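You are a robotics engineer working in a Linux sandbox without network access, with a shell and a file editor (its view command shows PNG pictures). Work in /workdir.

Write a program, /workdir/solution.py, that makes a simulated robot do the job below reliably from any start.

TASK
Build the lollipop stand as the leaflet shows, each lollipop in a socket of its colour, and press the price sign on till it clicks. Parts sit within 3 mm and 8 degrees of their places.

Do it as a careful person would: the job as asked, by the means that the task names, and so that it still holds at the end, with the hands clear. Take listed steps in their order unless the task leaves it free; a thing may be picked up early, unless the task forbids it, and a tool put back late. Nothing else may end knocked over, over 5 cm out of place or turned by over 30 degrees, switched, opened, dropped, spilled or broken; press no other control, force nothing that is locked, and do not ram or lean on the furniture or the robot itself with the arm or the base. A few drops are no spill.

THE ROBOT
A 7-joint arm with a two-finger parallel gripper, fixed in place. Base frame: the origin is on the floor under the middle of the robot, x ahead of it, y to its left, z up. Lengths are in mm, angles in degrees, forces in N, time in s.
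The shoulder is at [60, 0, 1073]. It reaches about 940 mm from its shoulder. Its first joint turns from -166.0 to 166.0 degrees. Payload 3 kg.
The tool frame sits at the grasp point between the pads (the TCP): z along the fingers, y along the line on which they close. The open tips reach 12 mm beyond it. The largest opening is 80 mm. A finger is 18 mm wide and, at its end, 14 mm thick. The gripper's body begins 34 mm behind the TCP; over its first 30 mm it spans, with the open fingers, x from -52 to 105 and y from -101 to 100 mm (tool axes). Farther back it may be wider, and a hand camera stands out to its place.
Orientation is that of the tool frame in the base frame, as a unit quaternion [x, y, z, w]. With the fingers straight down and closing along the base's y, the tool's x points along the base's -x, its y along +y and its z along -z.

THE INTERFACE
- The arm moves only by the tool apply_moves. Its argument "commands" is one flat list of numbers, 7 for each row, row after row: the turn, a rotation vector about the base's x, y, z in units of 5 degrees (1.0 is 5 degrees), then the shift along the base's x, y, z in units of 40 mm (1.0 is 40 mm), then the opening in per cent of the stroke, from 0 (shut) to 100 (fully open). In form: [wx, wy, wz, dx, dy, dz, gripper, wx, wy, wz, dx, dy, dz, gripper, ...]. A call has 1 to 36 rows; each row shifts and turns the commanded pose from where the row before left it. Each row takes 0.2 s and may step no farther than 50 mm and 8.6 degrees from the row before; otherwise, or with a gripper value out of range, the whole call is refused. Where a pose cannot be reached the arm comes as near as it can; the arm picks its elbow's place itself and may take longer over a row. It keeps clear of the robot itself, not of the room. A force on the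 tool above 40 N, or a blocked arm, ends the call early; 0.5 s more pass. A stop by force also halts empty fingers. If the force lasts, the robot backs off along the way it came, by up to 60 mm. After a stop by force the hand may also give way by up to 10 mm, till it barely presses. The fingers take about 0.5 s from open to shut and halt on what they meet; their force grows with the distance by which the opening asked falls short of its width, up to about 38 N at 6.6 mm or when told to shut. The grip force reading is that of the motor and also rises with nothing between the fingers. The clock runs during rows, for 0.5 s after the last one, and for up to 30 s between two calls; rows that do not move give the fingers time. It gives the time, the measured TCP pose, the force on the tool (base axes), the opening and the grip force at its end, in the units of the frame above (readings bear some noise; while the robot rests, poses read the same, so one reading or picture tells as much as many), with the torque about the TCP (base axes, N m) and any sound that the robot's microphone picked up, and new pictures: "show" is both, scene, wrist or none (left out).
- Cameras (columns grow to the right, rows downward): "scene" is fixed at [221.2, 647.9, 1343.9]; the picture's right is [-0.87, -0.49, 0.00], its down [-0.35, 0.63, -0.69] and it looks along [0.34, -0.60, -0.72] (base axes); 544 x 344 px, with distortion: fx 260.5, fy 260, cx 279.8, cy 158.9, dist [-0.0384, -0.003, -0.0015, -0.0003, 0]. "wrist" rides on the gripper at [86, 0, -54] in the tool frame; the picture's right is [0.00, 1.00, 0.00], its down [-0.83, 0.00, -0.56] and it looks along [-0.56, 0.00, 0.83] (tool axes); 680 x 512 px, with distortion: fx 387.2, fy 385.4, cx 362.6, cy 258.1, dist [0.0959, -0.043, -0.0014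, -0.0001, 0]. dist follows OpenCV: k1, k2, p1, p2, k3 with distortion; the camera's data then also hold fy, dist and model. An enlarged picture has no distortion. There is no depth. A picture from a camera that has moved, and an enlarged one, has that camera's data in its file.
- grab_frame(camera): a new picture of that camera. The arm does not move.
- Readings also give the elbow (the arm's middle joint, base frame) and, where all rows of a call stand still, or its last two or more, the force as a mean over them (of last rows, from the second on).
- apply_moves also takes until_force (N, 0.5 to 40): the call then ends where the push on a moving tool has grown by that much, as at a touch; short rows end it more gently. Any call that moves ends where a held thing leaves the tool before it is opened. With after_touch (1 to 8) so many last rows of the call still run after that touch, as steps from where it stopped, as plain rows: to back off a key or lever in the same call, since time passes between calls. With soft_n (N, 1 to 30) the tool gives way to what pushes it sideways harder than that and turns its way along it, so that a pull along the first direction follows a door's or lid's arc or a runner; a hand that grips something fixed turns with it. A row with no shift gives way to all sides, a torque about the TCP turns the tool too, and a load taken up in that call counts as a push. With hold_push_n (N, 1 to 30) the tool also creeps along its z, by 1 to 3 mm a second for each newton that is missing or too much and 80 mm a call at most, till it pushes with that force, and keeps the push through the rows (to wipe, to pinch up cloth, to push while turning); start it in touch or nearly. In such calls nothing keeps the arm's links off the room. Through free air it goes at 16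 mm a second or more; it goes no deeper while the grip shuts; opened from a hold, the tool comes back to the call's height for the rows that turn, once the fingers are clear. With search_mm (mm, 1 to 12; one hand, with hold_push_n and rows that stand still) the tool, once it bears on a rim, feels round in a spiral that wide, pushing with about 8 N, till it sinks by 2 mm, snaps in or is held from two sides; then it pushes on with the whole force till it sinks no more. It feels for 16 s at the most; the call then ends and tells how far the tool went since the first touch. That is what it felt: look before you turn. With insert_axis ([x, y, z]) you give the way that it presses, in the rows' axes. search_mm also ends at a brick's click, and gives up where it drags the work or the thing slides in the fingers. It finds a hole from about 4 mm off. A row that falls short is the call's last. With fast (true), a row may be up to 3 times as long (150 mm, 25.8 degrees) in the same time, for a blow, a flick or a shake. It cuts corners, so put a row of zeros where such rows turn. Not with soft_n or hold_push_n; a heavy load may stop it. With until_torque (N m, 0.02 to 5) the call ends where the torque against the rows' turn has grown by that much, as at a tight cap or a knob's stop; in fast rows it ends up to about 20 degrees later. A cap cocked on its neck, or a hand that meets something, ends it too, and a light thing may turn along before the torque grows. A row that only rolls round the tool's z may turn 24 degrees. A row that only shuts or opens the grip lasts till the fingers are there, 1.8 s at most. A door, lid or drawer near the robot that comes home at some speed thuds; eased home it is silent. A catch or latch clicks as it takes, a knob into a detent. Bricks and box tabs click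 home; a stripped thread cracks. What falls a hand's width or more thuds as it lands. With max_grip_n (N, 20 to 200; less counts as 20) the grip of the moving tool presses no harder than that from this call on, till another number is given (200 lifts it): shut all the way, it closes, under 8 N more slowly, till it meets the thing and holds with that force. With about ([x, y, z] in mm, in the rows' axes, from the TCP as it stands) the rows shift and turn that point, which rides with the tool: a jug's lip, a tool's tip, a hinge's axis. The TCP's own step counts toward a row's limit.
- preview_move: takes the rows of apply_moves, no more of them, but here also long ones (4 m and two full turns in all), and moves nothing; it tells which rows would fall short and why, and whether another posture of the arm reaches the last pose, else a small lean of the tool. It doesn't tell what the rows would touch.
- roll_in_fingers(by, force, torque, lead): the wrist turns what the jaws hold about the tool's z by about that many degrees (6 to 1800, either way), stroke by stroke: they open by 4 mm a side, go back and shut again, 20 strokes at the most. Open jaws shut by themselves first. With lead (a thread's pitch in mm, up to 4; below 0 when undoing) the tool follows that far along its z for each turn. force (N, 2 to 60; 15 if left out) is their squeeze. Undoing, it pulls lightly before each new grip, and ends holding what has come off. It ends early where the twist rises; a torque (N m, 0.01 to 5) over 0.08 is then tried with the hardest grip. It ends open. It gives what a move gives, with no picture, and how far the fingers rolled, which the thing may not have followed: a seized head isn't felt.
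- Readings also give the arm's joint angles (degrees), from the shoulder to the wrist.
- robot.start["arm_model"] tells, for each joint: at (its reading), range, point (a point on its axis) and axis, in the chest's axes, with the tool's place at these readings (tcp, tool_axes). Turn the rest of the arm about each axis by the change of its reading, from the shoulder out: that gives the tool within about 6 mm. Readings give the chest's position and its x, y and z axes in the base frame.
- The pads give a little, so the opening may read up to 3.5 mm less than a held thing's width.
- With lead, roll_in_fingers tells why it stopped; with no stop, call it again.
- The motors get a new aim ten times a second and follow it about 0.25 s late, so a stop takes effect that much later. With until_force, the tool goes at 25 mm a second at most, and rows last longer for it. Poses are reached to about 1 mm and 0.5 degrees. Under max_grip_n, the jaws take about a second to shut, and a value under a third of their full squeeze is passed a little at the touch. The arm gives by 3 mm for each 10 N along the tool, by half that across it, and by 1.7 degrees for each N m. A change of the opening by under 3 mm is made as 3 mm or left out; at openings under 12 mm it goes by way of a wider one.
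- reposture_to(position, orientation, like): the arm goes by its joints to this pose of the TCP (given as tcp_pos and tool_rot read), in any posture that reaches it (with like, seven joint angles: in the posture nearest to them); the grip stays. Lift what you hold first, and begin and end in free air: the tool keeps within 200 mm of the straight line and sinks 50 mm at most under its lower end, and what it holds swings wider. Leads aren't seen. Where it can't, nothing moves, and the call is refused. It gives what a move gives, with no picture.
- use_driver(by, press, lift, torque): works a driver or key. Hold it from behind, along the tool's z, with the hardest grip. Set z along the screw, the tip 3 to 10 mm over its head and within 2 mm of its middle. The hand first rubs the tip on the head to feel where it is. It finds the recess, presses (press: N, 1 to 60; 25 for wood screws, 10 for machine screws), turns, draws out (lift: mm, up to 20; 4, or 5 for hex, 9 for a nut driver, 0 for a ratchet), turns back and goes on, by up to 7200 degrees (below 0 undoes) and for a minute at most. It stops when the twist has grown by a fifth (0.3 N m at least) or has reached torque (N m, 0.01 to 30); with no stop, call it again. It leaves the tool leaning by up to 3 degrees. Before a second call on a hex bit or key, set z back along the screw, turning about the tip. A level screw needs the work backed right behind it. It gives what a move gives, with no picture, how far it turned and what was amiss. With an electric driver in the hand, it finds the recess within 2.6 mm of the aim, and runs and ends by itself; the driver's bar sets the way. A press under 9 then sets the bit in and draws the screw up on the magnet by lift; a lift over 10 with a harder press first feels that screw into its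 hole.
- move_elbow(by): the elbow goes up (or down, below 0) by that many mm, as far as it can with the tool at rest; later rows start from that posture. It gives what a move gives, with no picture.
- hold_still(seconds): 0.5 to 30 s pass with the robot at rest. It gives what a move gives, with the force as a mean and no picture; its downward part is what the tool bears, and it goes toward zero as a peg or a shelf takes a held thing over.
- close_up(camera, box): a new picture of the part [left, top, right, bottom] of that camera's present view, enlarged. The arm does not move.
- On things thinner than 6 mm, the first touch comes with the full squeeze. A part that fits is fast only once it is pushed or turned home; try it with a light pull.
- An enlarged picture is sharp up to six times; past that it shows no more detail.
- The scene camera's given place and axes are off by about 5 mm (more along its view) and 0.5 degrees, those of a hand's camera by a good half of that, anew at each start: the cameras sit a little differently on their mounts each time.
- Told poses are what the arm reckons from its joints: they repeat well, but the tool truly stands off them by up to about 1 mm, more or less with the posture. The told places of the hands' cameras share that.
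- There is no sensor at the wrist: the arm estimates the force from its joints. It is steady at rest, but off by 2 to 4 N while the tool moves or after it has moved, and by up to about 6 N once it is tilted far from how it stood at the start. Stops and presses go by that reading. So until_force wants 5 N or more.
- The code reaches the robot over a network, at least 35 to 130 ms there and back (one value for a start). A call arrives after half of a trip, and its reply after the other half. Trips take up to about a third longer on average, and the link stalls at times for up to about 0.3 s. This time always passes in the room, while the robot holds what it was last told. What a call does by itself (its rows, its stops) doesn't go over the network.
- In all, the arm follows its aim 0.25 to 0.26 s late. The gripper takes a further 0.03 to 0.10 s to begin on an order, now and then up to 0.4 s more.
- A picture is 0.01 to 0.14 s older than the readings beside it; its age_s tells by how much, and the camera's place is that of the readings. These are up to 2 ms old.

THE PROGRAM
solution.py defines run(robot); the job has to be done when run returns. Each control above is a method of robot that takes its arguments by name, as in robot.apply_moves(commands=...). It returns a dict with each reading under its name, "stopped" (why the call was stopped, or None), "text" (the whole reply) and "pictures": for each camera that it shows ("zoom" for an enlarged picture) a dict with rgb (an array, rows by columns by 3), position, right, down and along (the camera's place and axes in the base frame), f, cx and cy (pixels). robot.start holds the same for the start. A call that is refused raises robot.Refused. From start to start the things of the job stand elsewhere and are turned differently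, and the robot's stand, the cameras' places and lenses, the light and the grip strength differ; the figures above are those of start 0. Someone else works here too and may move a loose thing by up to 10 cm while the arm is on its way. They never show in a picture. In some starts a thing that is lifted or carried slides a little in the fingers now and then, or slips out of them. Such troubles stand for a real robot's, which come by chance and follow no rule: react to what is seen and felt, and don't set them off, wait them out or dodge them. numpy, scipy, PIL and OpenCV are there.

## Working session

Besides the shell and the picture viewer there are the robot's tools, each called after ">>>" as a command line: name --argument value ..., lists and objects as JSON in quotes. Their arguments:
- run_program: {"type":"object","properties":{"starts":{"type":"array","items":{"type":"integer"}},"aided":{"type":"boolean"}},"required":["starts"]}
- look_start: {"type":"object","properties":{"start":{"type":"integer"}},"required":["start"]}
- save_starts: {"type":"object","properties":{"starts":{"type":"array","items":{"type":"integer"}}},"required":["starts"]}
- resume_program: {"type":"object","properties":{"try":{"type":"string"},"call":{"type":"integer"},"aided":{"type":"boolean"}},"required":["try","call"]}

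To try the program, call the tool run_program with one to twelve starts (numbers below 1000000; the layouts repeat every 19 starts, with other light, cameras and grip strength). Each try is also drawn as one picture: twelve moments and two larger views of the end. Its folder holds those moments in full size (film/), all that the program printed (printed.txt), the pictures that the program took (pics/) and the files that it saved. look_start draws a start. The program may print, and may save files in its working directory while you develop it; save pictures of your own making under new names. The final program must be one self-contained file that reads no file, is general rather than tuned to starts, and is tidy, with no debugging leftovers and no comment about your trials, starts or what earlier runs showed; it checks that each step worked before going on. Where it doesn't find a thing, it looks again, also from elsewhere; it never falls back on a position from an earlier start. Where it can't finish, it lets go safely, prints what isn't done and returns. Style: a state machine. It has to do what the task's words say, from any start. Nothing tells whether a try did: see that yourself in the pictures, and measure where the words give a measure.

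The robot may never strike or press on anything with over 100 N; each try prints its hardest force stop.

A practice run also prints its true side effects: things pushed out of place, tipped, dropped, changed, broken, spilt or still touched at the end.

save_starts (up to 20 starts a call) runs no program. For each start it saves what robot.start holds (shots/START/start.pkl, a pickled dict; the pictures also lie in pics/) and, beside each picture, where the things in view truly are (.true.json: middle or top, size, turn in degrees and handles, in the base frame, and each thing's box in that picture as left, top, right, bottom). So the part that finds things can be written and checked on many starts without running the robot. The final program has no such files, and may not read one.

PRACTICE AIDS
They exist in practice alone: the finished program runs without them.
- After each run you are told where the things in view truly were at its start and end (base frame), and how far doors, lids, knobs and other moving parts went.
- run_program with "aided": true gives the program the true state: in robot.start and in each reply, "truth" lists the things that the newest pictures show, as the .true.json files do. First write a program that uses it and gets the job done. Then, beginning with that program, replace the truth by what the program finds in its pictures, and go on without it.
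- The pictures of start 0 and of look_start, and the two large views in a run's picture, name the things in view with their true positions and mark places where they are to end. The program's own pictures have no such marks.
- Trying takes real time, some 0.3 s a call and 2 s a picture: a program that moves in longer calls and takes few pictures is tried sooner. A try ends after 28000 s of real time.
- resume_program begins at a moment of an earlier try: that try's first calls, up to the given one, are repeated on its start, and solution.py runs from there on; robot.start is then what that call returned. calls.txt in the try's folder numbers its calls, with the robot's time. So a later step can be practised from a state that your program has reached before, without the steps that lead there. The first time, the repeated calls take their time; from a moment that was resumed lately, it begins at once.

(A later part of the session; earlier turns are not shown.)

```bash
cd /workdir && cat src/50_plan.py
```

```text
# ---------------------------------------------------------------------------- planning

TRAVEL = 330.0  # Height of the TCP above the table on its way from place to place.
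SIGHT = 25.0  # Gaps wider than this all count alike.
EASY = 11.0  # A move that costs more is cramped or stretched.
# Balls that enclose the forearm: along it from the wrist, along the wrist's axis, and radius.
FOREARM = np.array([(0, 0, 58), (0, 35, 58), (0, 70, 58), (-60, 0, 38), (-60, 80, 42), (-110, 0, 35),
                    (-110, 70, 42), (-160, 0, 48), (-160, 50, 48), (-210, 0, 64), (-270, 0, 66)])


@lru_cache(maxsize=64)
def gripper(opening):
    """The whole hand with its camera and the arm's last link, in the tool frame."""
    finger = [box((-9, 9), (0, 14.3), (-7, 12)),
              np.vstack([box((-9, 9), (7, 14.3), (-7,)), box((-10.5, 10.5), (18, 34), (-36,))])]
    profiles = [((97, -50), (109, -69), (88, -84), (75, -63)),  # The camera and its bracket.
                ((29, -88), (29, -102), (78, -68), (86, -82))]
    pieces = [(corners + [0, opening / 2, 0]) * [1, side, 1] for corners in finger for side in (1, -1)]
    pieces += [np.array([(x, y, z) for x, z in profile for y in (-17, 17)]) for profile in profiles]
    pieces += [box((-21, 21), (-103, 103), (-60, -33.6)), box((-29, 29), (-103, 103), (-110, -60)),
               box((-52, -21), (-17, 17), (-83, -47)), box((-42, 42), (-90, 0), (-150, -113)),
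               lathe([(46, -110), (46, -260)], 12)]
    return Shape([(corners, BULK) for corners in pieces])


class Kinematics:
    """The arm's model. All methods take and give batches."""

    def __init__(self, start):
        model, chest = start["arm_model"], np.array(start["chest position"])
        self.rest = np.array(model["at"])
        self.limits = np.array(model["range"]).T
        self.points = np.array(model["point"]) + chest
        self.axes = unit(np.array(model["axis"]))
        self.tool = frame(np.array(model["tool_axes"]).T, model["tcp"] + chest)

    def forward(self, joints):
        """The tool's poses, and the points and axes of the joints."""
        links = np.tile(np.eye(4), (len(joints), 1, 1))
        points, axes = [], []
        for point, axis, angles in zip(self.points, self.axes, (joints - self.rest).T):
            points.append(links[:, :3] @ np.append(point, 1))
            axes.append(links[:, :3, :3] @ axis)
            turns = Rotation.from_rotvec(np.outer(angles, axis), degrees=True).as_matrix()
            links[:, :3, :3] = links[:, :3, :3] @ turns
            links[:, :3, 3] = points[-1] - links[:, :3, :3] @ point
        return links @ self.tool, np.stack(points, 1), np.stack(axes, 1)

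    def bodies(self, joints):
        """The tool's poses, each with the middles of the FOREARM's balls."""
        tools, points, axes = self.forward(joints)
        return list(zip(tools, points[:, 4:5] + FOREARM[:, :2] @ axes[:, 4:6]))

    def inverse(self, poses):
        """Joint angles with the elbow up, and the strain of each posture: infinite if the
        pose is out of reach."""
        joints = np.tile([0.0, 20, 0, 110, 0, 55, 0], (len(poses), 1))
        joints[:, 0] = bearing(poses[:, :3, 3])
        joints[:, 6] = wrap(joints[:, 0] - heading(poses[:, :3, 1]) + 135) - 45
        for _ in range(40):
            tools, points, axes = self.forward(joints)
            turns = Rotation.from_matrix(poses[:, :3, :3] @ tools[:, :3, :3].transpose(0, 2, 1))
            errors = np.hstack([(poses - tools)[:, :3, 3] / 200, turns.as_rotvec()])
            slopes = np.concatenate([np.cross(axes, tools[:, None, :3, 3] - points) / 200, axes], 2)
            slopes[:, 2] = 0
            damped = slopes.transpose(0, 2, 1) @ slopes + 0.003 * np.eye(6)
            steps = (slopes @ np.linalg.solve(damped, errors[..., None]))[..., 0]
            joints += np.degrees(steps) / np.maximum(1, np.abs(steps).max(1, keepdims=True) / 0.3)
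            joints = np.clip(joints, self.limits[0] + 8, self.limits[1] - 8)
        elbow, twist_of_forearm, wrist, roll = joints.T[3:]
        strain = (np.maximum(70 - elbow, 0) / 10 + np.maximum(20 - wrist, 0) / 15
                  + np.abs(twist_of_forearm) / 100 + np.abs(roll + 30) / 200)
        return joints, np.where((norm(errors, axis=1) < 0.004) & (elbow > 38), strain, np.inf)


class Room:
    """What the arm keeps clear of: the table, the obstacles, and the space under them, so
    that the hand can rise straight up from any pose that is clear."""

    def __init__(self, scene, *apart):
        self.table = scene.table
        points = scene.obstacles(*apart)
        points = points[np.argsort(-points[:, 2])]
        tops = points[np.unique(points[:, :2] // 4, axis=0, return_index=True)[1]]
        columns = tops[:, None] - np.arange(0, 450, 8)[:, None] * UP
        self.points = columns[columns[..., 2] > self.table]
        self.tree = cKDTree(self.points)

    def gap(self, shape, pose):
        """A shape's distance from the obstacles."""
        gaps = [SIGHT]
        for planes, middle, radius in shape.hulls:
            near = self.tree.query_ball_point(apply(pose, middle), radius + SIGHT)
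            if near:
                local = apply(inv(pose), self.points[near])
                gaps.append((local @ planes[:, :3].T + planes[:, 3]).max(1).min())
        return min(gaps)

    def arm_gap(self, tool, balls, opening):
        """The distance of the hand and the forearm from obstacles and table. The table's
        height is known so well that a gap to it counts double."""
        shape = gripper(round(opening))
        to_balls = np.minimum(self.tree.query(balls)[0], balls[:, 2] - self.table) - FOREARM[:, 2]
        to_table = apply(tool, shape.cloud)[:, 2].min() - self.table
        return min(self.gap(shape, tool), to_balls.min(), 2 * to_table)


def perch(pose, table):
    """The pose straight above another from which the arm travels."""
    return shift(z=max(table + TRAVEL - pose[2, 3], 0)) @ pose


def suits(tool):
    """Whether the fingers close on a level line and don't point upwards."""
    return abs(tool[2, 1]) < 0.14 and tool[2, 2] < -0.12


def between(start, end, count):
    """Evenly spaced poses on the straight way from one pose to another."""
    spin = rotation_between(start, end)
    return [frame(twist(np.r_[0, 0, 0, share * spin])[:3, :3] @ start[:3, :3],
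                  (start + share * (end - start))[:3, 3]) for share in np.linspace(0, 1, count)]


def thinned(points, merit, spacing):
    """The points by falling merit, without those that lie near a better one."""
    kept = []
    for point in points[np.argsort(-merit)]:
        if not kept or norm(kept - point, axis=1).min() > spacing:
            kept.append(point)
    return kept


# A thing's way to a place, which is a slot of the stand or, with no slot, on the table.
Move = namedtuple("Move", "cost thing grasp place slot", defaults=(None,) * 4)
NO_MOVE = Move(np.inf)


def cheapest(moves):
    return min(moves, key=lambda move: move.cost, default=NO_MOVE)


class Planner:
    """Chooses moves, viewpoints and routes that the arm reaches with room to spare."""

    def __init__(self, kinematics, scene):
        self.kinematics, self.scene = kinematics, scene
        self.tried = []  # Tool poses at which taking or placing didn't work.

    def costs(self, poses, room, opening):
        """What it costs to come straight down to each pose; infinite if it can't be done."""
        poses = np.array(poses)
        _, firsts, copies = np.unique(poses.round(1) + 0.0, True, True, axis=0)
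        poses = poses[firsts]
        joints, strain = self.kinematics.inverse(poses)
        above, strain_above = self.kinematics.inverse(np.array([perch(p, room.table) for p in poses]))
        costs = np.where(np.abs(joints - above).max(1) < 75, strain + strain_above / 2, np.inf)
        bodies = self.kinematics.bodies(joints)
        for i in np.flatnonzero(np.isfinite(costs)):
            gap = room.arm_gap(*bodies[i], opening)
            costs[i] += 40 / gap - 40 / SIGHT if gap > 3 else np.inf
        for pose in self.tried:
            apart = (poses - pose)[:, :3] / (0.6, 0.6, 0.6, 25)
            costs += 2 * (norm(apart, axis=(1, 2)) < 1)
        return costs[copies.ravel()]

    def placing_costs(self, moves, room):
        """The costs of the moves' ends, with more where the camera can't see a stick go in."""
        kind = moves[0].thing.kind
        tools = np.array([move.place @ move.grasp for move in moves])
        costs = self.costs(tools, room, kind.opening)
        if kind.flavour:
            tips = [apply(move.place, -STICK * UP) for move in moves]
            sights = np.linspace((tools @ NOMINAL_MOUNT)[:, :3, 3], tips, 14)[:-3] + 26 * UP
            costs += 4 * (room.tree.query(sights)[0].min(0) < 9)
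        return costs

    def transfer(self, thing, tiers, places, extras=0):
        """The cheapest way to take a thing to one of the places, which may cost extra."""
        room, opening = Room(self.scene, thing), thing.kind.opening
        extras = np.broadcast_to(extras, len(places))
        best = NO_MOVE
        for rank, tier in enumerate(tiers):
            grasps = [grasp for grasp in tier if suits(thing.pose @ grasp)]
            if grasps and best.cost > 2 * rank + 3 + extras.min():
                picks = self.costs([thing.pose @ grasp for grasp in grasps], room, opening)
                moves = [Move(2 * rank + pick + extra, thing, grasp, place)
                         for pick, grasp in zip(picks, grasps) if pick < np.inf
                         for place, extra in zip(places, extras) if suits(place @ grasp)]
                if moves:
                    puts = self.placing_costs(moves, room)
                    rated = [move._replace(cost=move.cost + put) for move, put in zip(moves, puts)]
                    best = cheapest([best] + rated)
        return best

    def places(self, slot):
        """The poses in which a part can be let go in a slot."""
        return [shift(z=slot.slide) @ self.scene.seat(slot) @ spin for spin in slot.kind.turns]

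    def mounting(self, slot):
        """The cheapest way to fill a slot; of like parts, the nearest that is easy to take."""
        best = NO_MOVE
        loose = self.scene.loose(slot.kind)
        for thing in sorted(loose, key=lambda thing: (lean(thing.pose) > 20, span(thing.middle))):
            if best.cost > 4:
                best = cheapest([best, self.transfer(thing, slot.kind.grasps, self.places(slot))])
        return best._replace(slot=slot)

    def placing(self, thing, grip, slot):
        """The cheapest way to fill a slot with a thing that is in the hand already."""
        moves = [Move(0, thing, inv(grip), place, slot) for place in self.places(slot)]
        costs = self.placing_costs(moves, Room(self.scene, thing))
        return moves[costs.argmin()]._replace(cost=costs.min())

    def lowest(self, goal, most, held):
        """The least height above a pose, up to `most`, to which the hand can come down."""
        room, shape = Room(self.scene, held), gripper(held.kind.opening)
        return next((h + 1 for h in range(most, -1, -1) if room.gap(shape, shift(z=h) @ goal) < 2.5), 0)

    def parking(self, thing):
        """A move to a spot on the table from which a thing is easy to mount in its turn."""
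        scene, kind = self.scene, thing.kind
        future = scene.foresee(kind)
        room, later = Room(scene, thing), Room(future, future.things[scene.things.index(thing)])
        spots = scene.grid(0.7 * kind.shape.radius)
        merit = (2 * np.minimum(scene.gaps(spots, thing) - kind.shape.radius, 25)
                 + np.minimum(later.tree.query(spots + 60 * UP)[0], 130) - np.abs(span(spots) - 580) / 4)
        resting = shift(*-thing.middle[:2], -thing.cloud[:, 2].min()) @ thing.pose
        places = [shift(*spot) @ turn("z", yaw) @ resting
                  for spot in thinned(spots, merit, 30)[:16] for yaw in range(0, 360, 30)]
        places = [place for place in places if scene.inset(apply(place, kind.shape.cloud)).min() > -5
                  and min(room.gap(kind.shape, place), later.gap(kind.shape, place)) > 10]
        grasps = next(filter(None, ([g for g in tier if suits(resting @ g)] for tier in kind.grasps)), [])
        if thing.moves >= 3 or not places or not grasps:
            return NO_MOVE
        picks = self.costs([place @ grasp for place in places for grasp in grasps], later, kind.opening)
        picks = picks.reshape(len(places), -1).min(1)
        good = [i for i in np.argsort(picks)[:40] if picks[i] < 6]
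        return self.transfer(thing, kind.lifts, [places[i] for i in good], picks[good]) if good else NO_MOVE

    def shifting(self, places):
        """A move of the stand, just above the table, to the first place that can be reached."""
        foot = self.scene.one(FOOT)
        if foot.moves >= 5 or any(t.slot and t.slot.host is SMALL_WHEEL for t in self.scene.things):
            return NO_MOVE
        room = Room(self.scene, foot)
        for place, grasps in itertools.product(places, FOOT.lifts):
            way = between(foot.pose, place, 5)
            costs = self.costs([pose @ grasp for grasp in grasps for pose in way], room, FOOT.opening)
            costs = costs.reshape(len(grasps), -1).max(1)
            if costs.min() < 7:
                return Move(costs.min(), foot, grasps[costs.argmin()], place)
        return NO_MOVE

    def sites(self):
        """Poses near the stand to which it could go straight, best first: with room for
        its wheel and with the far sockets in reach."""
        stand = self.scene.stand()
        pose = self.scene.one(FOOT).pose
        spots = np.vstack([pose[:3, 3], self.scene.grid(55)])
        spots = spots[norm(spots - spots[0], axis=1) < 130]
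        gaps = self.scene.gaps(np.linspace(spots[0], spots, 8), *stand)
        flaws = (np.maximum(span(spots) - 675, 0) + 8 * np.maximum(94 - gaps[-1], 0)
                 + np.maximum(120 - gaps[-1], 0) / 2 + norm(spots - spots[0], axis=1) / 8)
        free = gaps.min(0) > min(gaps[0, 0] - 2, 90)
        return [shift(*spot - spots[0]) @ pose for spot in thinned(spots[free], -flaws[free], 22)]

    def better_site(self):
        """A move of the stand, if its wheel lacks room or it can come much nearer."""
        foot, site = self.scene.one(FOOT), self.sites()[0]
        room = Room(self.scene, self.scene.one(LARGE_WHEEL), foot)
        cramped = room.gap(LARGE_WHEEL.shape, foot.pose @ shift(z=LARGE_SEAT)) < 3
        far = span(foot.middle) > max(698, span(site[:3, 3]) + 25)
        return self.shifting([site] if cramped or far else [])

    def making_way(self, thing):
        """A move of the stand that lets the hand get at a thing."""
        def frees(site):
            trial = self.scene.twin()
            trial.move(trial.one(FOOT), site)
            room = Room(trial, trial.things[self.scene.things.index(thing)])
            return self.costs(picks, room, thing.kind.opening).min() < 7

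        picks = [thing.pose @ g for tier in thing.kind.lifts for g in tier if suits(thing.pose @ g)]
        if not picks or frees(self.scene.one(FOOT).pose):
            return NO_MOVE
        return self.shifting(itertools.islice(filter(frees, self.sites()[:30]), 2))

    def better_turn(self, slots):
        """A turn of the stand that brings the farthest of the slots nearer."""
        def farthest(angle):
            return max(span((wheel.pose @ turn("z", angle) @ slot.seat)[:3, 3]) for slot in slots)

        foot, wheel = self.scene.one(FOOT), self.scene.one(LARGE_WHEEL)
        angles = sorted(range(-150, 151, 30), key=lambda angle: farthest(angle) + abs(angle) / 3)
        return self.shifting([foot.pose @ turn("z", angle) for angle in angles
                              if slots[0].host is LARGE_WHEEL and farthest(angle) < farthest(0) - 20])

    def preparations(self):
        """Moves that make room before any lollipops stand in the way."""
        scene = self.scene
        if len(scene.stand()) <= 2:
            yield self.better_site()
        if len(scene.stand()) == 2:
            for kind in (SPACER, SMALL_WHEEL, SIGN):
                future = scene.foresee(kind)
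                if Planner(self.kinematics, future).mounting(future.open_slots()[0]).cost > EASY:
                    yield self.parking(scene.one(kind))
                    yield self.making_way(scene.one(kind))

    def options(self):
        """The moves that lead on, best first. Far sockets are filled before near ones."""
        yield from self.preparations()
        slots = sorted(self.scene.open_slots(), key=lambda slot: -span(self.scene.seat(slot)[:3, 3]))
        awkward = []
        for slot in slots:
            move = self.mounting(slot)
            if move.cost < EASY:
                yield move
            awkward.append(move)
        for thing in dict.fromkeys(t for slot in slots for t in self.scene.loose(slot.kind)):
            if slots[0].host is FOOT or lean(thing.pose) > 20:
                yield self.parking(thing)
                yield self.making_way(thing)
        yield self.better_turn(slots)
        yield from awkward

    def next_move(self):
        return next((move for move in self.options() if move.cost < np.inf), None)

    def viewpoint(self, point, aside=0):
        """A pose at travelling height from which the camera looks down at a point, with the
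        hand turned aside from the arm's line by about that angle; None if there is none."""
        poses, extras = [], []
        for swing, tilt in itertools.product((0, -25, 25, -50, 50), (-10, 0, 10, 20, 30)):
            camera = hand(bearing(point) + aside + swing, tilt) @ NOMINAL_MOUNT
            ray = camera[:3, :3] @ [0, -0.2, 1]
            drop = self.scene.table + TRAVEL + camera[2, 3] - point[2]
            poses.append(shift(*point + ray * drop / ray[2]) @ frame(camera[:3, :3], 0) @ inv(NOMINAL_MOUNT))
            extras.append(abs(swing) / 25 + abs(tilt) / 15)
        costs = self.costs(poses, Room(self.scene), 80) + extras
        return poses[costs.argmin()] if costs.min() < np.inf else None

    def route(self, joints, goal, opening, held, grip):
        """The poses by which the arm, going by its joints, gets to a goal with the most room.
        `grip` is the held thing's pose in the tool frame."""
        def drawn_in(pose, rise):
            inward = level(bearing(pose[:3, 3])) * min(560 - span(pose[:3, 3]), 0)
            return shift(*inward + rise * UP) @ pose

        def width(stops):
            postures, strain = self.kinematics.inverse(np.array(stops))
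            way = np.linspace(np.vstack([joints, postures[:-1]]), postures, 12)[1:-1].reshape(-1, 7)
            bodies = self.kinematics.bodies(way)
            gaps = [room.arm_gap(tool, balls, opening) for tool, balls in bodies]
            gaps += [room.gap(held.kind.shape, tool @ grip) for tool, _ in bodies if held]
            return min(gaps) if np.isfinite(strain).all() else -np.inf

        room = Room(self.scene, held)
        start = self.kinematics.forward(joints[None])[0][0]
        routes = [[goal]] + [[drawn_in(end, rise) for end in ends] + [goal] for rise in (40, 110)
                             for ends in ([start], [goal], [start, goal])]
        return next((stops for stops in routes if width(stops) > 18), None) or max(routes, key=width)
```

```bash
cd /workdir && cat src/60_job.py; cat debug.py
```

```text
# ---------------------------------------------------------------------------- the job

State = Enum("State", "CALIBRATE SURVEY STUDY SEARCH CHOOSE PICK CARRY PLACE CHECK PRESS "
                      "INSPECT RECOVER GIVE_UP DONE")
FINGER_BOXES = [(130, 340, 345, 512), (380, 340, 595, 512)]
SHOULDER_HEIGHT = 1073.0
FOOT_LIFT = 12.0  # The arm sags by about a third of this under the foot.
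MOST_SETBACKS = 30


def lookout(direction, reach, height, tilt, facing=None):
    """A pose for looking round, high above the table."""
    place = SHOULDER + reach * level(direction) + (SHOULDER_HEIGHT + height) * UP
    return shift(*place) @ hand(direction if facing is None else facing, tilt)


class Job:
    """The state machine: each state is the method of its name and returns the next state."""

    def __init__(self, robot):
        self.arm = Arm(robot)
        self.scene = Scene()
        self.planner = Planner(self.arm.kinematics, self.scene)
        self.refusal = robot.Refused
        self.move = None
        self.origin = None  # Where the held thing was taken from.
        self.setbacks = 0
        self.snags = 0  # Setbacks since the held thing was taken.
        self.pressed = False

    def run(self):
        state = State.CALIBRATE
        while state is not State.DONE:
            try:
                state = getattr(self, state.name.lower())()
            except (Setback, self.refusal) as setback:
                print(f"Setback in {state.name}: {setback}")
                self.setbacks += 1
                state = State.DONE if state is State.GIVE_UP else State.RECOVER
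            except Impasse as impasse:
                print(f"Can't go on: {impasse}")
                state = State.GIVE_UP
        self.report()

    # ------------------------------------------------------------------------ states

    def calibrate(self):
        """Finds how the camera sits on the hand from how it sees the fingers."""
        arm = self.arm
        arm.move(shift(z=max(SHOULDER_HEIGHT + 80 - arm.pose[2, 3], 0)) @ arm.pose)
        fits = []
        for direction in (40, 10, 70, 25, 55):
            arm.jump(lookout(direction, 500, 90, -25))
            views = [arm.look(box) for box in FINGER_BOXES]
            for view in views:
                view.pose, view.blockers = NOMINAL_MOUNT, []
            for offset in [(0, 0, 0), *itertools.product((-2, 2), (-3, 3), (-4, 4))]:
                guess = NOMINAL_MOUNT @ shift(*offset) @ inv(NOMINAL_MOUNT)
                fits.append(align(fingers(arm.width), guess, views, (2.5, 2.5, 4, 0.25, 0.25, 0.25),
                                  pivot=NOMINAL_MOUNT))
            if best_of(fits).score > 0.68:
                break
        if best_of(fits).score > 0.45:
            arm.mount = inv(best_of(fits).pose) @ NOMINAL_MOUNT
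        return State.SURVEY

    def survey(self):
        """Looks over the whole table, and at the leaflet that stands behind the foot."""
        scene, views = self.scene, []
        for directions in ((105, 75, 45, 15, -15), (-40, -70, -100), (0, 30, 60, 90)):
            views += [self.look_from(lookout(direction, 430, 137, -7)) for direction in directions]
            scene.measure_table(views)
            if scene.table and scene.find(FOOT, views):
                break
        else:
            raise Impasse("the foot is nowhere to be seen")
        for kind in scene.missing():
            scene.find(kind, views)
        pairs = list(zip(views, views[1:]))
        for swing in (0, 20, -20):
            facing = bearing(scene.one(FOOT).middle) + swing
            pairs.append([self.look_from(lookout(facing + side, 450, 137, 18, facing)) for side in (-13, 13)])
            if scene.find_clutter(pairs):
                break
        scene.mark_ground()
        return State.STUDY

    def study(self):
        """Looks at the stand from two sides, for its exact place and the turn of its pole."""
        scene, arm = self.scene, self.arm
        anchor, views = scene.anchor(), []
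        for aside in (-40, 40, 0, -75, 75):
            view = self.look_from(self.viewpoint(anchor.middle, aside))
            if not scene.refit(anchor, [view], flat(5, 4)) and not scene.find_again(anchor, [view]):
                continue
            views.append(view)
            if anchor.kind is FOOT:
                views.append(arm.look(view.box_round(apply(anchor.pose, (0, 0, POLE_TOP - 8)), 4)))
            if len(views) > 2 * (anchor.kind is FOOT) and scene.settle_stand(views):
                return State.CARRY if arm.held else State.CHOOSE
        raise Setback("the stand can't be made out")

    def search(self):
        """Looks for what is missing: first where it was last, then all over the table."""
        scene = self.scene
        corners = thinned(scene.grid(40), -norm(scene.grid(40) - scene.last_loss, axis=1), 190)
        for point, aside in [(scene.last_loss, 0), (scene.last_loss, -70), (scene.last_loss, 70),
                             *itertools.product(corners, (-45, 45))]:
            pose = self.planner.viewpoint(point, aside)
            if pose is not None:
                view = self.look_from(pose)
                scene.refresh(view)
                for kind in scene.missing():
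                    scene.find(kind, [view])
            if not scene.missing():
                return State.CHOOSE
        raise Impasse("not found: " + ", ".join(kind.name for kind in scene.missing()))

    def choose(self):
        scene = self.scene
        if scene.stand_in_doubt:
            return State.STUDY
        if scene.missing():
            return State.SEARCH
        if not scene.open_slots():
            return State.INSPECT if self.pressed else State.PRESS
        self.move = self.planner.next_move()
        if not self.move:
            raise Impasse(f"no room or reach for the {scene.open_slots()[0].kind.name}")
        return State.PICK

    def pick(self):
        scene, arm = self.scene, self.arm
        thing, grasp = self.move.thing, self.move.grasp
        if not scene.refresh(self.look_down(thing.middle, perch(thing.pose @ grasp, scene.table))):
            return State.CHOOSE
        goal = thing.pose @ grasp
        self.planner.tried.append(goal)
        self.travel(perch(goal, scene.table))
        arm.opening = thing.kind.opening
        arm.move(shift(z=max(50, scene.table + 115 - goal[2, 3])) @ goal)
        view = arm.look()
        if not scene.refresh(view) or not scene.refit(thing, [view], flat(1.5, 2), thing.kind.shape):
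            raise Setback(f"the {thing.kind.name} or a neighbour isn't where it was")
        goal = thing.pose @ grasp
        arm.move(shift(z=(arm.aim - goal)[2, 3]) @ goal)
        arm.move(goal, step=5, until_force=7)
        arm.take(thing)
        self.origin, self.snags = thing.pose, 0
        arm.move(shift(z=FOOT_LIFT if thing.kind is FOOT else 30) @ arm.aim, step=10)
        if thing.kind is not FOOT:
            arm.move(perch(arm.aim, scene.table))
        self.planner.tried.pop()
        return State.CARRY

    def carry(self):
        """Takes the held thing to above its place, and makes sure that all is as it was there."""
        scene, arm, move = self.scene, self.arm, self.move
        if move.thing.kind is FOOT:
            arm.move(shift(z=FOOT_LIFT) @ move.place @ inv(arm.grip), step=8, until_force=12)
            return State.PLACE
        if move.slot:
            move = self.move = self.planner.placing(move.thing, arm.grip, move.slot)
            if move.cost == np.inf:
                raise Setback(f"the place for the {move.thing.kind.name} is out of reach")
        view = self.look_from(perch(move.place @ inv(arm.grip), scene.table))
        self.refit_grip(view)
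        scene.refresh(view, arm.held)
        return State.STUDY if scene.stand_in_doubt else State.PLACE

    def place(self):
        arm, move = self.arm, self.move
        self.planner.tried.append(move.place @ inv(arm.grip))
        if move.slot:
            self.insert(move.slot)
        else:
            self.put_down(move.place)
        self.planner.tried.pop()
        if move.slot and move.slot.host is not BLOCK:
            move.thing.slot = move.slot
        else:
            move.thing.moves += 1
        self.let_go()
        return State.CHECK

    def check(self):
        """Looks whether the thing is where it was put."""
        thing = self.move.thing
        view = self.look_down(thing.middle, self.arm.aim)
        self.scene.refresh(view)
        if thing.slot and not self.scene.seated(thing, [view]):
            self.confirm(thing)
        return State.CHOOSE

    def press(self):
        """Presses on the sign's top edge with shut fingers, ever harder, till it clicks."""
        scene, arm, sign = self.scene, self.arm, self.scene.one(SIGN)
        pushes = [sign.pose @ shift(z=SIGN_HEIGHT) @ push @ shift(z=-12) for push in top_grasps(0, (0, 10), 90)]
        costs = self.planner.costs([shift(z=15) @ push for push in pushes], Room(scene), 0)
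        push = pushes[np.argmin(costs + [0.5, 0, 0.5, 0, 3, 2, 3, 2])]
        self.travel(perch(push, scene.table))
        arm.open(0)
        arm.move(shift(z=15) @ push, step=10, until_force=7)
        for force in (10, 15, 20, 26, 33):
            start = (arm.aim - push)[2, 3]
            arm.lower(push, np.linspace(start, -14, 25)[1:], force)
            if arm.clicks:
                break
        arm.move(perch(push, scene.table))
        if not arm.clicks:
            raise Setback("the sign didn't click")
        self.pressed = True
        return State.INSPECT

    def inspect(self):
        """Looks at the finished stand from several sides till every part was seen in its place."""
        scene = self.scene
        self.arm.open(80)
        unseen = [thing for thing in scene.things if thing.slot and thing.kind is not SPACER]
        for aside in (-45, 45, 0, -90, 90):
            view = self.look_from(self.viewpoint(scene.one(SPACER).middle, aside))
            scene.refresh(view)
            unseen = [thing for thing in unseen if not scene.seated(thing, [view])]
            if not unseen:
                return State.DONE
        for thing in unseen:
            self.confirm(thing)
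        return State.DONE

    def recover(self):
        """Takes the hand up for a new try. A thing that keeps balking is put back first."""
        scene, arm = self.scene, self.arm
        if self.setbacks > MOST_SETBACKS:
            raise Impasse("too many setbacks")
        if scene.ground is None:
            return State.CALIBRATE
        if arm.has_lost_hold():
            self.write_off(arm.held)
            arm.held = None
        self.snags += 1
        if not arm.held:
            arm.open(max(arm.opening, min(arm.width + 12, 80)))
        elif arm.held.kind is FOOT or self.snags > 4:
            self.set_down()
        elif self.snags > 1 and arm.held.kind.flavour and self.snags < 4:
            self.move = Move(0, arm.held, slot=scene.free_hole(arm.held))
        elif self.snags > 1:
            self.move = Move(0, arm.held, place=self.origin)
        arm.move(perch(arm.aim, scene.table))
        return State.CARRY if arm.held else State.CHOOSE

    def give_up(self):
        if self.arm.held and not self.arm.has_lost_hold():
            self.set_down()
        return State.DONE

    # ------------------------------------------------------------------------ skills

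    def travel(self, goal):
        """Goes to a pose high above the table, unless the hand is about there."""
        arm = self.arm
        if distance(arm.aim, goal) < 6 and norm(rotation_between(arm.aim, goal)) < 4:
            return
        known = self.scene.ground is not None
        for stop in self.planner.route(arm.joints, goal, 80, arm.held, arm.grip) if known else [goal]:
            arm.jump(stop)

    def viewpoint(self, point, aside=0):
        pose = self.planner.viewpoint(point, aside)
        if pose is None:
            raise Setback("there is no pose to look from")
        return pose

    def look_from(self, pose):
        self.travel(pose)
        return self.arm.look()

    def look_down(self, point, pose):
        """A view of a point: from the given pose if it shows from there."""
        x, y, z = apply(inv(pose @ self.arm.mount), point)
        return self.look_from(pose if abs(x) < 0.6 * z and -0.5 * z < y < 0.3 * z else self.viewpoint(point))

    def refit_grip(self, view):
        """Measures how the held thing sits in the fingers, in which it may have slid."""
        arm, thing = self.arm, self.arm.held
        fits = []
        for spread in ((1, 0.4, 1, 1.5, 2, 1), (4, 1, 4, 5, 10, 4)):
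            fits.append(align(thing.kind.shape, thing.pose, [view], spread, pivot=arm.pose))
        fit = fits[0] if fits[0].score > 0.9 * fits[1].score else fits[1]
        if fit.score < 0.4:
            raise Setback(f"the {thing.kind.name} can't be made out in the fingers")
        thing.pose, arm.grip = fit.pose, inv(arm.pose) @ fit.pose

    def refit_tip(self, view):
        """Measures how a held lollipop leans, from its stick's end in front of the socket."""
        arm, thing = self.arm, self.arm.held
        close = arm.look(view.box_round(apply(thing.pose, -STICK * UP), 5))
        hinge = thing.pose[:3, :3].T @ arm.pose[:3, 1]
        guesses = [thing.pose @ twist(np.r_[0, 0, 0, angle * hinge]) for angle in range(-8, 9, 2)]
        fit = best_of(align(TIP, guess, [close], (0.01, 0.01, 0.01, 1.2, 1.2, 0.01)) for guess in guesses)
        if fit.score > 0.5:
            thing.pose, arm.grip = fit.pose, inv(arm.pose) @ fit.pose

    def line_up(self, slot, spin):
        """Holds the part over its slot and measures both; gives the tool's pose at the seat."""
        scene, arm = self.scene, self.arm
        host = scene.one(slot.host)
        goal = scene.seat(slot) @ spin @ inv(arm.grip)
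        for _ in range(3):
            sight = (goal @ arm.mount)[:3, 3] - apply(goal @ arm.grip, -STICK * UP)
            hover = shift(*4.5 * unit(sight * (1, 1, 0)) + 6 * UP) if slot.kind.flavour else shift(z=40)
            arm.move(shift(z=slot.depth) @ hover @ goal)
            view = arm.look()
            self.refit_grip(view)
            if slot.kind.flavour:
                self.refit_tip(view)
            if not scene.refit(host, [view], (0.7, 0.7, 0.3, 0.03, 0.03, 0.7), host.kind.shape):
                scene.stand_in_doubt = True
                raise Setback(f"the {host.kind.name} isn't where it was")
            goal, before = scene.seat(slot) @ spin @ inv(arm.grip), goal
            if distance(goal, before) < 3 and norm(rotation_between(goal, before)) < 3:
                break
        return goal

    def insert(self, slot):
        """Lowers the held part into its slot; where it meets the rim, it is lined up anew."""
        scene, arm = self.scene, self.arm
        spin = frame(scene.seat(slot)[:3, :3].T @ self.move.place[:3, :3], 0)
        for nudge in (0, 0, 1.5, -1.5):
            goal = self.line_up(slot, spin)
            goal = shift(*nudge * level(heading(goal[:3, 1]) + 90)) @ goal
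            arm.move(shift(z=slot.depth + 5) @ goal)
            end = self.planner.lowest(goal, slot.slide, arm.held) if slot.slide else -3
            heights = np.r_[np.arange(slot.depth + 3, max(slot.depth - 9, end + 4), -2),
                            np.arange(slot.depth - 12, end + 7, -10), end + 4, end + 2, end]
            height = arm.lower(goal, heights, 7)
            if end + 6 < height < slot.depth - 8:
                height = arm.lower(goal, heights[heights < height], 9)
            if height < max(end + 4, 3):
                arm.held.pose = scene.seat(slot) @ spin
                return
        raise Setback(f"the {slot.kind.name} doesn't go in")

    def put_down(self, place):
        """Lowers the held thing till it rests at a place."""
        arm = self.arm
        goal = place @ inv(arm.grip)
        arm.move(shift(z=min(30, (arm.aim - goal)[2, 3])) @ goal)
        height = arm.lower(goal, np.arange((arm.aim - goal)[2, 3] - 1, -5, -1.5), 6)
        if height > 6:
            raise Setback(f"something is in the way of the {arm.held.kind.name}")
        arm.held.pose = self.origin
        self.scene.move(arm.held, place)

    def set_down(self):
        """Lowers the held thing till it touches, where it came from, and lets go."""
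        arm, thing = self.arm, self.arm.held
        if thing.kind is not FOOT:
            arm.move(perch(arm.aim, self.scene.table))
            self.travel(perch(self.origin @ inv(arm.grip), self.scene.table))
        arm.lower(arm.aim, np.linspace(0, self.scene.table - thing.cloud[:, 2].min() - 5, 36), 6)
        self.let_go()
        self.write_off(thing)

    def write_off(self, thing):
        """Notes that a thing has left the hand without being put in a known place."""
        if thing.kind is FOOT:
            pose, thing.pose = thing.pose, self.origin
            self.scene.move(thing, shift(*pose[:2, 3], self.scene.table) @ turn("z", heading(pose[:, 0])))
            self.scene.stand_in_doubt = True
        else:
            self.scene.lose(thing)

    def confirm(self, thing):
        """Looks from several sides till a part is seen in its slot."""
        for aside in (-50, 50, 0):
            view = self.look_from(self.viewpoint(thing.middle, aside))
            self.scene.refresh(view)
            if self.scene.seated(thing, [view]):
                return
        self.scene.lose(thing)
        raise Setback(f"the {thing.kind.name} isn't in its place")

    def let_go(self):
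        arm, thing = self.arm, self.arm.held
        arm.open(thing.kind.opening)
        if thing.kind is SIGN and thing.slot:
            arm.move(arm.aim @ shift(z=-45), step=12)
        arm.move(shift(z=25) @ arm.aim, step=12)
        arm.move(perch(arm.aim, self.scene.table))

    def report(self):
        filled = [thing.slot for thing in self.scene.things]
        undone = [slot.kind.name for step in LEAFLET for slot in step if slot not in filled]
        if undone or not self.pressed:
            print("Not done: " + ", ".join([f"mount the {name}" for name in undone] + ["press the sign on"]))
        else:
            print("The stand is built and its sign has clicked.")


def run(robot):
    Job(robot).run()


# ======================= dev only
import pickle, time, sys, traceback
LOG = open('log.txt', 'w')
def say(*a):
    print(*a, file=LOG, flush=True)
def six(T): return np.r_[T[:3, 3], Rotation.from_matrix(T[:3, :3]).as_rotvec(degrees=True)]
def f1(v): return ' '.join('%.1f' % x for x in np.ravel(v))
class Rec:
    def __init__(s, robot):
        s.r = robot; s.start = robot.start; s.Refused = robot.Refused; s.n = 0; s.f = open('calls.pk', 'wb'); s.dump('start', {}, robot.start)
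    def dump(s, name, kw, o):
        o = dict(o); o['pictures'] = {k: dict(p, rgb=cv2.imencode('.png', np.uint8(p['rgb']))[1]) for k, p in (o.get('pictures') or {}).items()}
        pickle.dump((name, kw, o), s.f); s.f.flush()
    def __getattr__(s, name):
        def call(**kw):
            s.n += 1
            try: o = getattr(s.r, name)(**kw)
            except s.Refused as e:
                say(s.n, name, 'REFUSED', e); s.dump(name, kw, {'refused': str(e)}); raise
            s.dump(name, kw, o)
            if 'tcp_pos' in o:
                say(' #%d' % s.n, name[:5], len(kw.get('commands', [])) // 7, 't=%.1f' % o['t'], f1(o['tcp_pos']), 'F', f1(o['ft_force']), 'w', o['gripper_width'], 'q', ' '.join('%.0f' % x for x in o['joint angles']), o['stopped'] or '', o.get('heard') or '')
            else: say(' #%d' % s.n, name)
            return o
        return call
def trace(cls, name, fmt):
    f = getattr(cls, name)
    def g(self, *a, **k):
        pre = fmt(self, a, None, True); r = f(self, *a, **k); m = fmt(self, a, r, pre)
        if m: say(m)
        return r
    setattr(cls, name, g)
def _state(name):
    f = getattr(Job, name)
    def g(self):
        say('==', name.upper(), 'cpu %.0f' % time.process_time(), (self.move.thing.kind.name, 'cost %.1f' % self.move.cost, 'slot' if self.move.slot else 'table') if name == 'pick' else '')
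        try: return f(self)
        except Exception as e:
            say('!!', type(e).__name__, e); raise
    setattr(Job, name, g)
for _s in State:
    if _s is not State.DONE: _state(_s.name.lower())
_align = align
TIPS = []
def align(shape, guess, views, spread, blockers=(), pivot=None):
    fit = _align(shape, guess, views, spread, blockers, pivot); fr = sys._getframe(1); who = fr.f_code.co_name
    if who == 'fit': who = fr.f_back.f_code.co_name
    if who == '<genexpr>' and fr.f_back.f_back.f_code.co_name == 'refit_tip':
        TIPS.append(fit)
        if len(TIPS) == 9:
            th = fr.f_back.f_back.f_locals['thing']; tool = JOB.arm.pose; b = best_of(TIPS)
            say('    tip s%.2f n%d' % (b.score, b.seen), 'off', f1(tool[:3, :3].T @ (apply(b.pose, -STICK * UP) - apply(th.pose, -STICK * UP))) if b.seen else '', 'in hand', f1(apply(inv(tool) @ b.pose, -STICK * UP)) if b.seen else '', '|', ' '.join('%.0f' % (100 * f.score) for f in TIPS)); TIPS.clear()
    if who in ('refit', 'refresh', 'seated', 'refit_grip', 'settle_stand'):
        th = fr.f_locals.get('thing'); nm = th.kind.name if th else ''
        if fit.pose is None: say('   ', who, nm, 'unseen') if who != 'refresh' else 0
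        elif who != 'refresh' or fit.score < 0.55 or distance(guess, fit.pose) > 2.5 or th.slot or th.kind is FOOT:
            P = shift(*guess[:3, 3]) if pivot is None else pivot
            say('   ', who, nm, 's%.2f n%d' % (fit.score, fit.seen), 'at', f1(fit.pose[:3, 3]), 'd', f1(six(inv(P) @ fit.pose @ inv(guess) @ P)))
    return fit
def run(robot):
    t0 = time.time(); job = Job(Rec(robot) if type(robot).__name__ != 'Replay' else robot); globals()['JOB'] = job
    try: job.run()
    except Exception:
        say(traceback.format_exc()); print(traceback.format_exc()[-600:])
    print('setbacks', job.setbacks, 'real %.0f cpu %.0f' % (time.time() - t0, time.process_time()))
```

```bash
cd /workdir && cat exp1.py; ls runs | tail -8; ls runs/018 runs/019 2>/dev/null; cat lg.py; cat rp.py; cat ed.py
```

```text
def experiment(job):
    scene, arm = job.scene, job.arm
    job.calibrate(); job.survey(); job.study()
    wheel = scene.one(LARGE_WHEEL); slot = LEAFLET[0][0]; out = open('exp.txt', 'w')
    variants = {'plain': [(22.5, 12, 0)], 'skew': [(20.5, 12, s) for s in (-50, 50)], 'flat': [(17.3, 0, 0)]}
    for name, vs in variants.items():
        tier = [place @ shift(z=z) @ hand(180 + skew, tilt) for _, place in LARGE_SOCKETS for z, tilt, skew in vs]
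        for off in [(0, 0), (1.2, 0), (-1.2, 0), (0, 1.2), (0, -1.2), (2.4, 0), (-2.4, 0), (0, 2.4), (0, -2.4)]:
            try:
                if not arm.held:
                    job.planner.tried.clear()
                    move = job.planner.transfer(wheel, [tier], job.planner.places(slot))._replace(slot=slot)
                    if move.cost == np.inf: print(name, 'unreachable', file=out); break
                    job.move = move
                    while job.pick() is not State.CARRY: pass
                    job.carry()
                spin = frame(scene.seat(slot)[:3, :3].T @ job.move.place[:3, :3], 0)
                goal = job.line_up(slot, spin)
                r = unit((scene.seat(slot) - goal)[:3, 3] * (1, 1, 0)); t = np.cross(UP, r)
                goal = shift(*off[0] * r + off[1] * t) @ goal
                arm.move(shift(z=slot.depth + 5) @ goal); e0 = (arm.pose - goal)[:3, 3]; g0 = arm.grip
                h = arm.lower(goal, np.arange(slot.depth + 3, slot.depth - 10.1, -1), 12); e1 = (arm.pose - goal)[:3, 3]; stopped = bool(arm.stopped)
                F = arm.robot.hold_still(seconds=0.5)['ft_force']
                arm.move(shift(z=slot.depth + 40) @ goal)
                view = arm.look()
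                for _ in range(3): job.refit_grip(view)
                piv = rotation_between(g0, arm.grip)
                print(name, off, 'err r/t %.1f %.1f -> %.1f %.1f' % (e0 @ r, e0 @ t, e1 @ r, e1 @ t), 'in %.1f' % (slot.depth - h), 'stop' * stopped, 'F r/t/z %.1f %.1f %.1f' % (F @ r, F @ t, F[2]), 'pivot', f1(piv), 'foot', f1(scene.one(FOOT).pose[:3, 3]), file=out, flush=True)
                if norm(rotation_between(inv(job.move.grasp), arm.grip)) > 4 or off == (0, -2.4):
                    arm.move(perch(arm.aim, scene.table)); job.move = Move(0, wheel, place=job.origin); job.carry(); job.place(); job.check()
            except (Setback, job.refusal) as e:
                print(name, off, 'setback', e, file=out, flush=True)
                if arm.held: job.set_down()
                if scene.missing(): job.search(); wheel = scene.one(LARGE_WHEEL)
def run(robot):
    job = Job(Rec(robot)); globals()['JOB'] = job
    experiment(job)
017_start27
017_start28
017_start29
017_start30
017_start31
018_start22
018_start23
018_start31
"""summary of a run's log: notable events only"""
import sys, glob, re
for run in sys.argv[1:]:
  for d in sorted(glob.glob('/workdir/runs/*%s' % run))[-1:]:
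    print('#####', d); last = ''; state = ''; lowers = 0; n = 0; what = ''
    for l in open(d + '/log.txt'):
        l = l.rstrip()
        if l.startswith(' #'):
            last = l.split()[0]
            m = re.search(r'(thud|knock|crack|scrap|clatter|rattle|short|blocked|above 40|left the|leaves)', l)
            if m: print(state, what, l[:230])
            if state == 'PLACE' and 'stopped in row' in l: lowers += 1
        elif l.startswith('=='):
            if state == 'PLACE' and lowers > 1: print(last, 'PLACE', what, 'stops', lowers)
            state = l.split()[1]; lowers = 0
            if state == 'PICK':
                what = l[l.index('('):]
                if 'table' in what or float(re.search(r'cost ([\d.]+)', what)[1]) > 9: print(last, what)
            if state in ('SEARCH', 'GIVE_UP') or state == 'STUDY' and int(last[1:]) > 30: print(last, state)
        elif l.startswith('!!'):
            n += 1
            if n < 7: print(last, state, what, l)
        elif ' d ' in l:
            v = list(map(float, l.split(' d ')[1].split())); s = float(re.search(r' s(\d\.\d+)', l)[1])
            big = max(map(abs, v[:3])) > (5 if 'seated' in l or 'grip' in l else 4) 
            if big and s > 0.5 or s < 0.42 and 'grip' not in l: print(last, state, l)
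        elif 'Traceback' in l or 'Error' in l: print(l)
"""replay helpers"""
import pickle, glob, cv2, numpy as np, sys, os
def load(run):
    d = sorted(glob.glob('/workdir/runs/*%s' % run))[-1]; out = []
    with open(d + '/calls.pk', 'rb') as f:
        while True:
            try: out.append(pickle.load(f))
            except EOFError: break
    return out
def dec(o):
    o = dict(o); o['pictures'] = {k: dict(p, rgb=cv2.imdecode(p['rgb'], 1)) for k, p in (o.get('pictures') or {}).items()}
    return o
class End(BaseException): pass
class Replay:
    class Refused(Exception): pass
    def __init__(s, calls, upto=None):
        s.calls = calls; s.n = 0; s.start = dec(calls[0][2]); s.upto = upto or len(calls) - 1
    def __getattr__(s, name):
        def call(**kw):
            s.n += 1
            if s.n > s.upto: raise End()
            nm, k, o = s.calls[s.n]
            if nm != name: print('diverged at', s.n, nm, name); raise End()
            if 'refused' in o: raise s.Refused(o['refused'])
            return dec(o)
        return call
def pic(calls, n):
    return list(dec(calls[n][2])['pictures'].values())[0]
def sheet(ims, name, cols=3):
    h = max(i.shape[0] for i in ims); w = max(i.shape[1] for i in ims)
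    ims = [cv2.copyMakeBorder(np.uint8(i), 0, h - i.shape[0], 0, w - i.shape[1], 0) for i in ims]
    while len(ims) % cols: ims.append(ims[0] * 0)
    cv2.imwrite(name, np.vstack([np.hstack(ims[i:i + cols]) for i in range(0, len(ims), cols)])[..., ::-1])
if __name__ == '__main__':
    calls = load(sys.argv[1]); ims = []
    for n in map(int, sys.argv[2:]):
        im = pic(calls, n)['rgb'].copy(); cv2.putText(im, str(n), (5, 22), 0, 0.8, (255, 0, 255), 2); ims.append(im)
    sheet(ims, '/workdir/tmp/v.png', min(len(ims), 2 if len(ims) < 5 else 3))
def module(run):
    import importlib.util
    d = sorted(glob.glob('/workdir/runs/*%s' % run))[-1]; os.chdir('/workdir/tmp')
    spec = importlib.util.spec_from_file_location('sol', d + '/solution.py'); m = importlib.util.module_from_spec(spec); spec.loader.exec_module(m); return m
def job_at(run, n, hook=None):
    m = module(run); calls = load(run); R = Replay(calls, n)
    if hook: hook(m, R)
    import io, contextlib
    try: m.run(R)
    except End: pass
    return m, m.JOB, calls
def overlay(m, view, items, crop=None, zoom=1):
    im = np.uint8(np.clip(view.rgb * min(2.0, 200 / np.percentile(view.rgb, 97)), 0, 255)); x0 = y0 = 0
    if crop: x0, y0, x1, y1 = crop; im = im[y0:y1, x0:x1]
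    im = cv2.resize(im, None, fx=zoom, fy=zoom, interpolation=cv2.INTER_CUBIC)
    for shape, pose in items:
        idx = view.visible_edges(shape, pose, [])[0]
        for p in view.project(m.apply(pose, shape.points[idx]))[0]:
            cv2.circle(im, tuple(np.int32(np.rint((p - (x0, y0) + 0.5) * zoom - 0.5))), 1, (255, 0, 255), -1)
    return im
def sub(f,a,b):
    f='/workdir/src/'+[x for x in __import__('os').listdir('/workdir/src') if x.startswith(str(f))][0]
    s=open(f).read(); assert s.count(a)==1,(f,s.count(a),a); open(f,'w').write(s.replace(a,b))
def between(f,a,b,new):
    f='/workdir/src/'+[x for x in __import__('os').listdir('/workdir/src') if x.startswith(str(f))][0]
    s=open(f).read(); assert s.count(a)==1,(f,s.count(a),a); i=s.index(a); j=s.index(b,i) if b else len(s); open(f,'w').write(s[:i]+new+s[j:])
```

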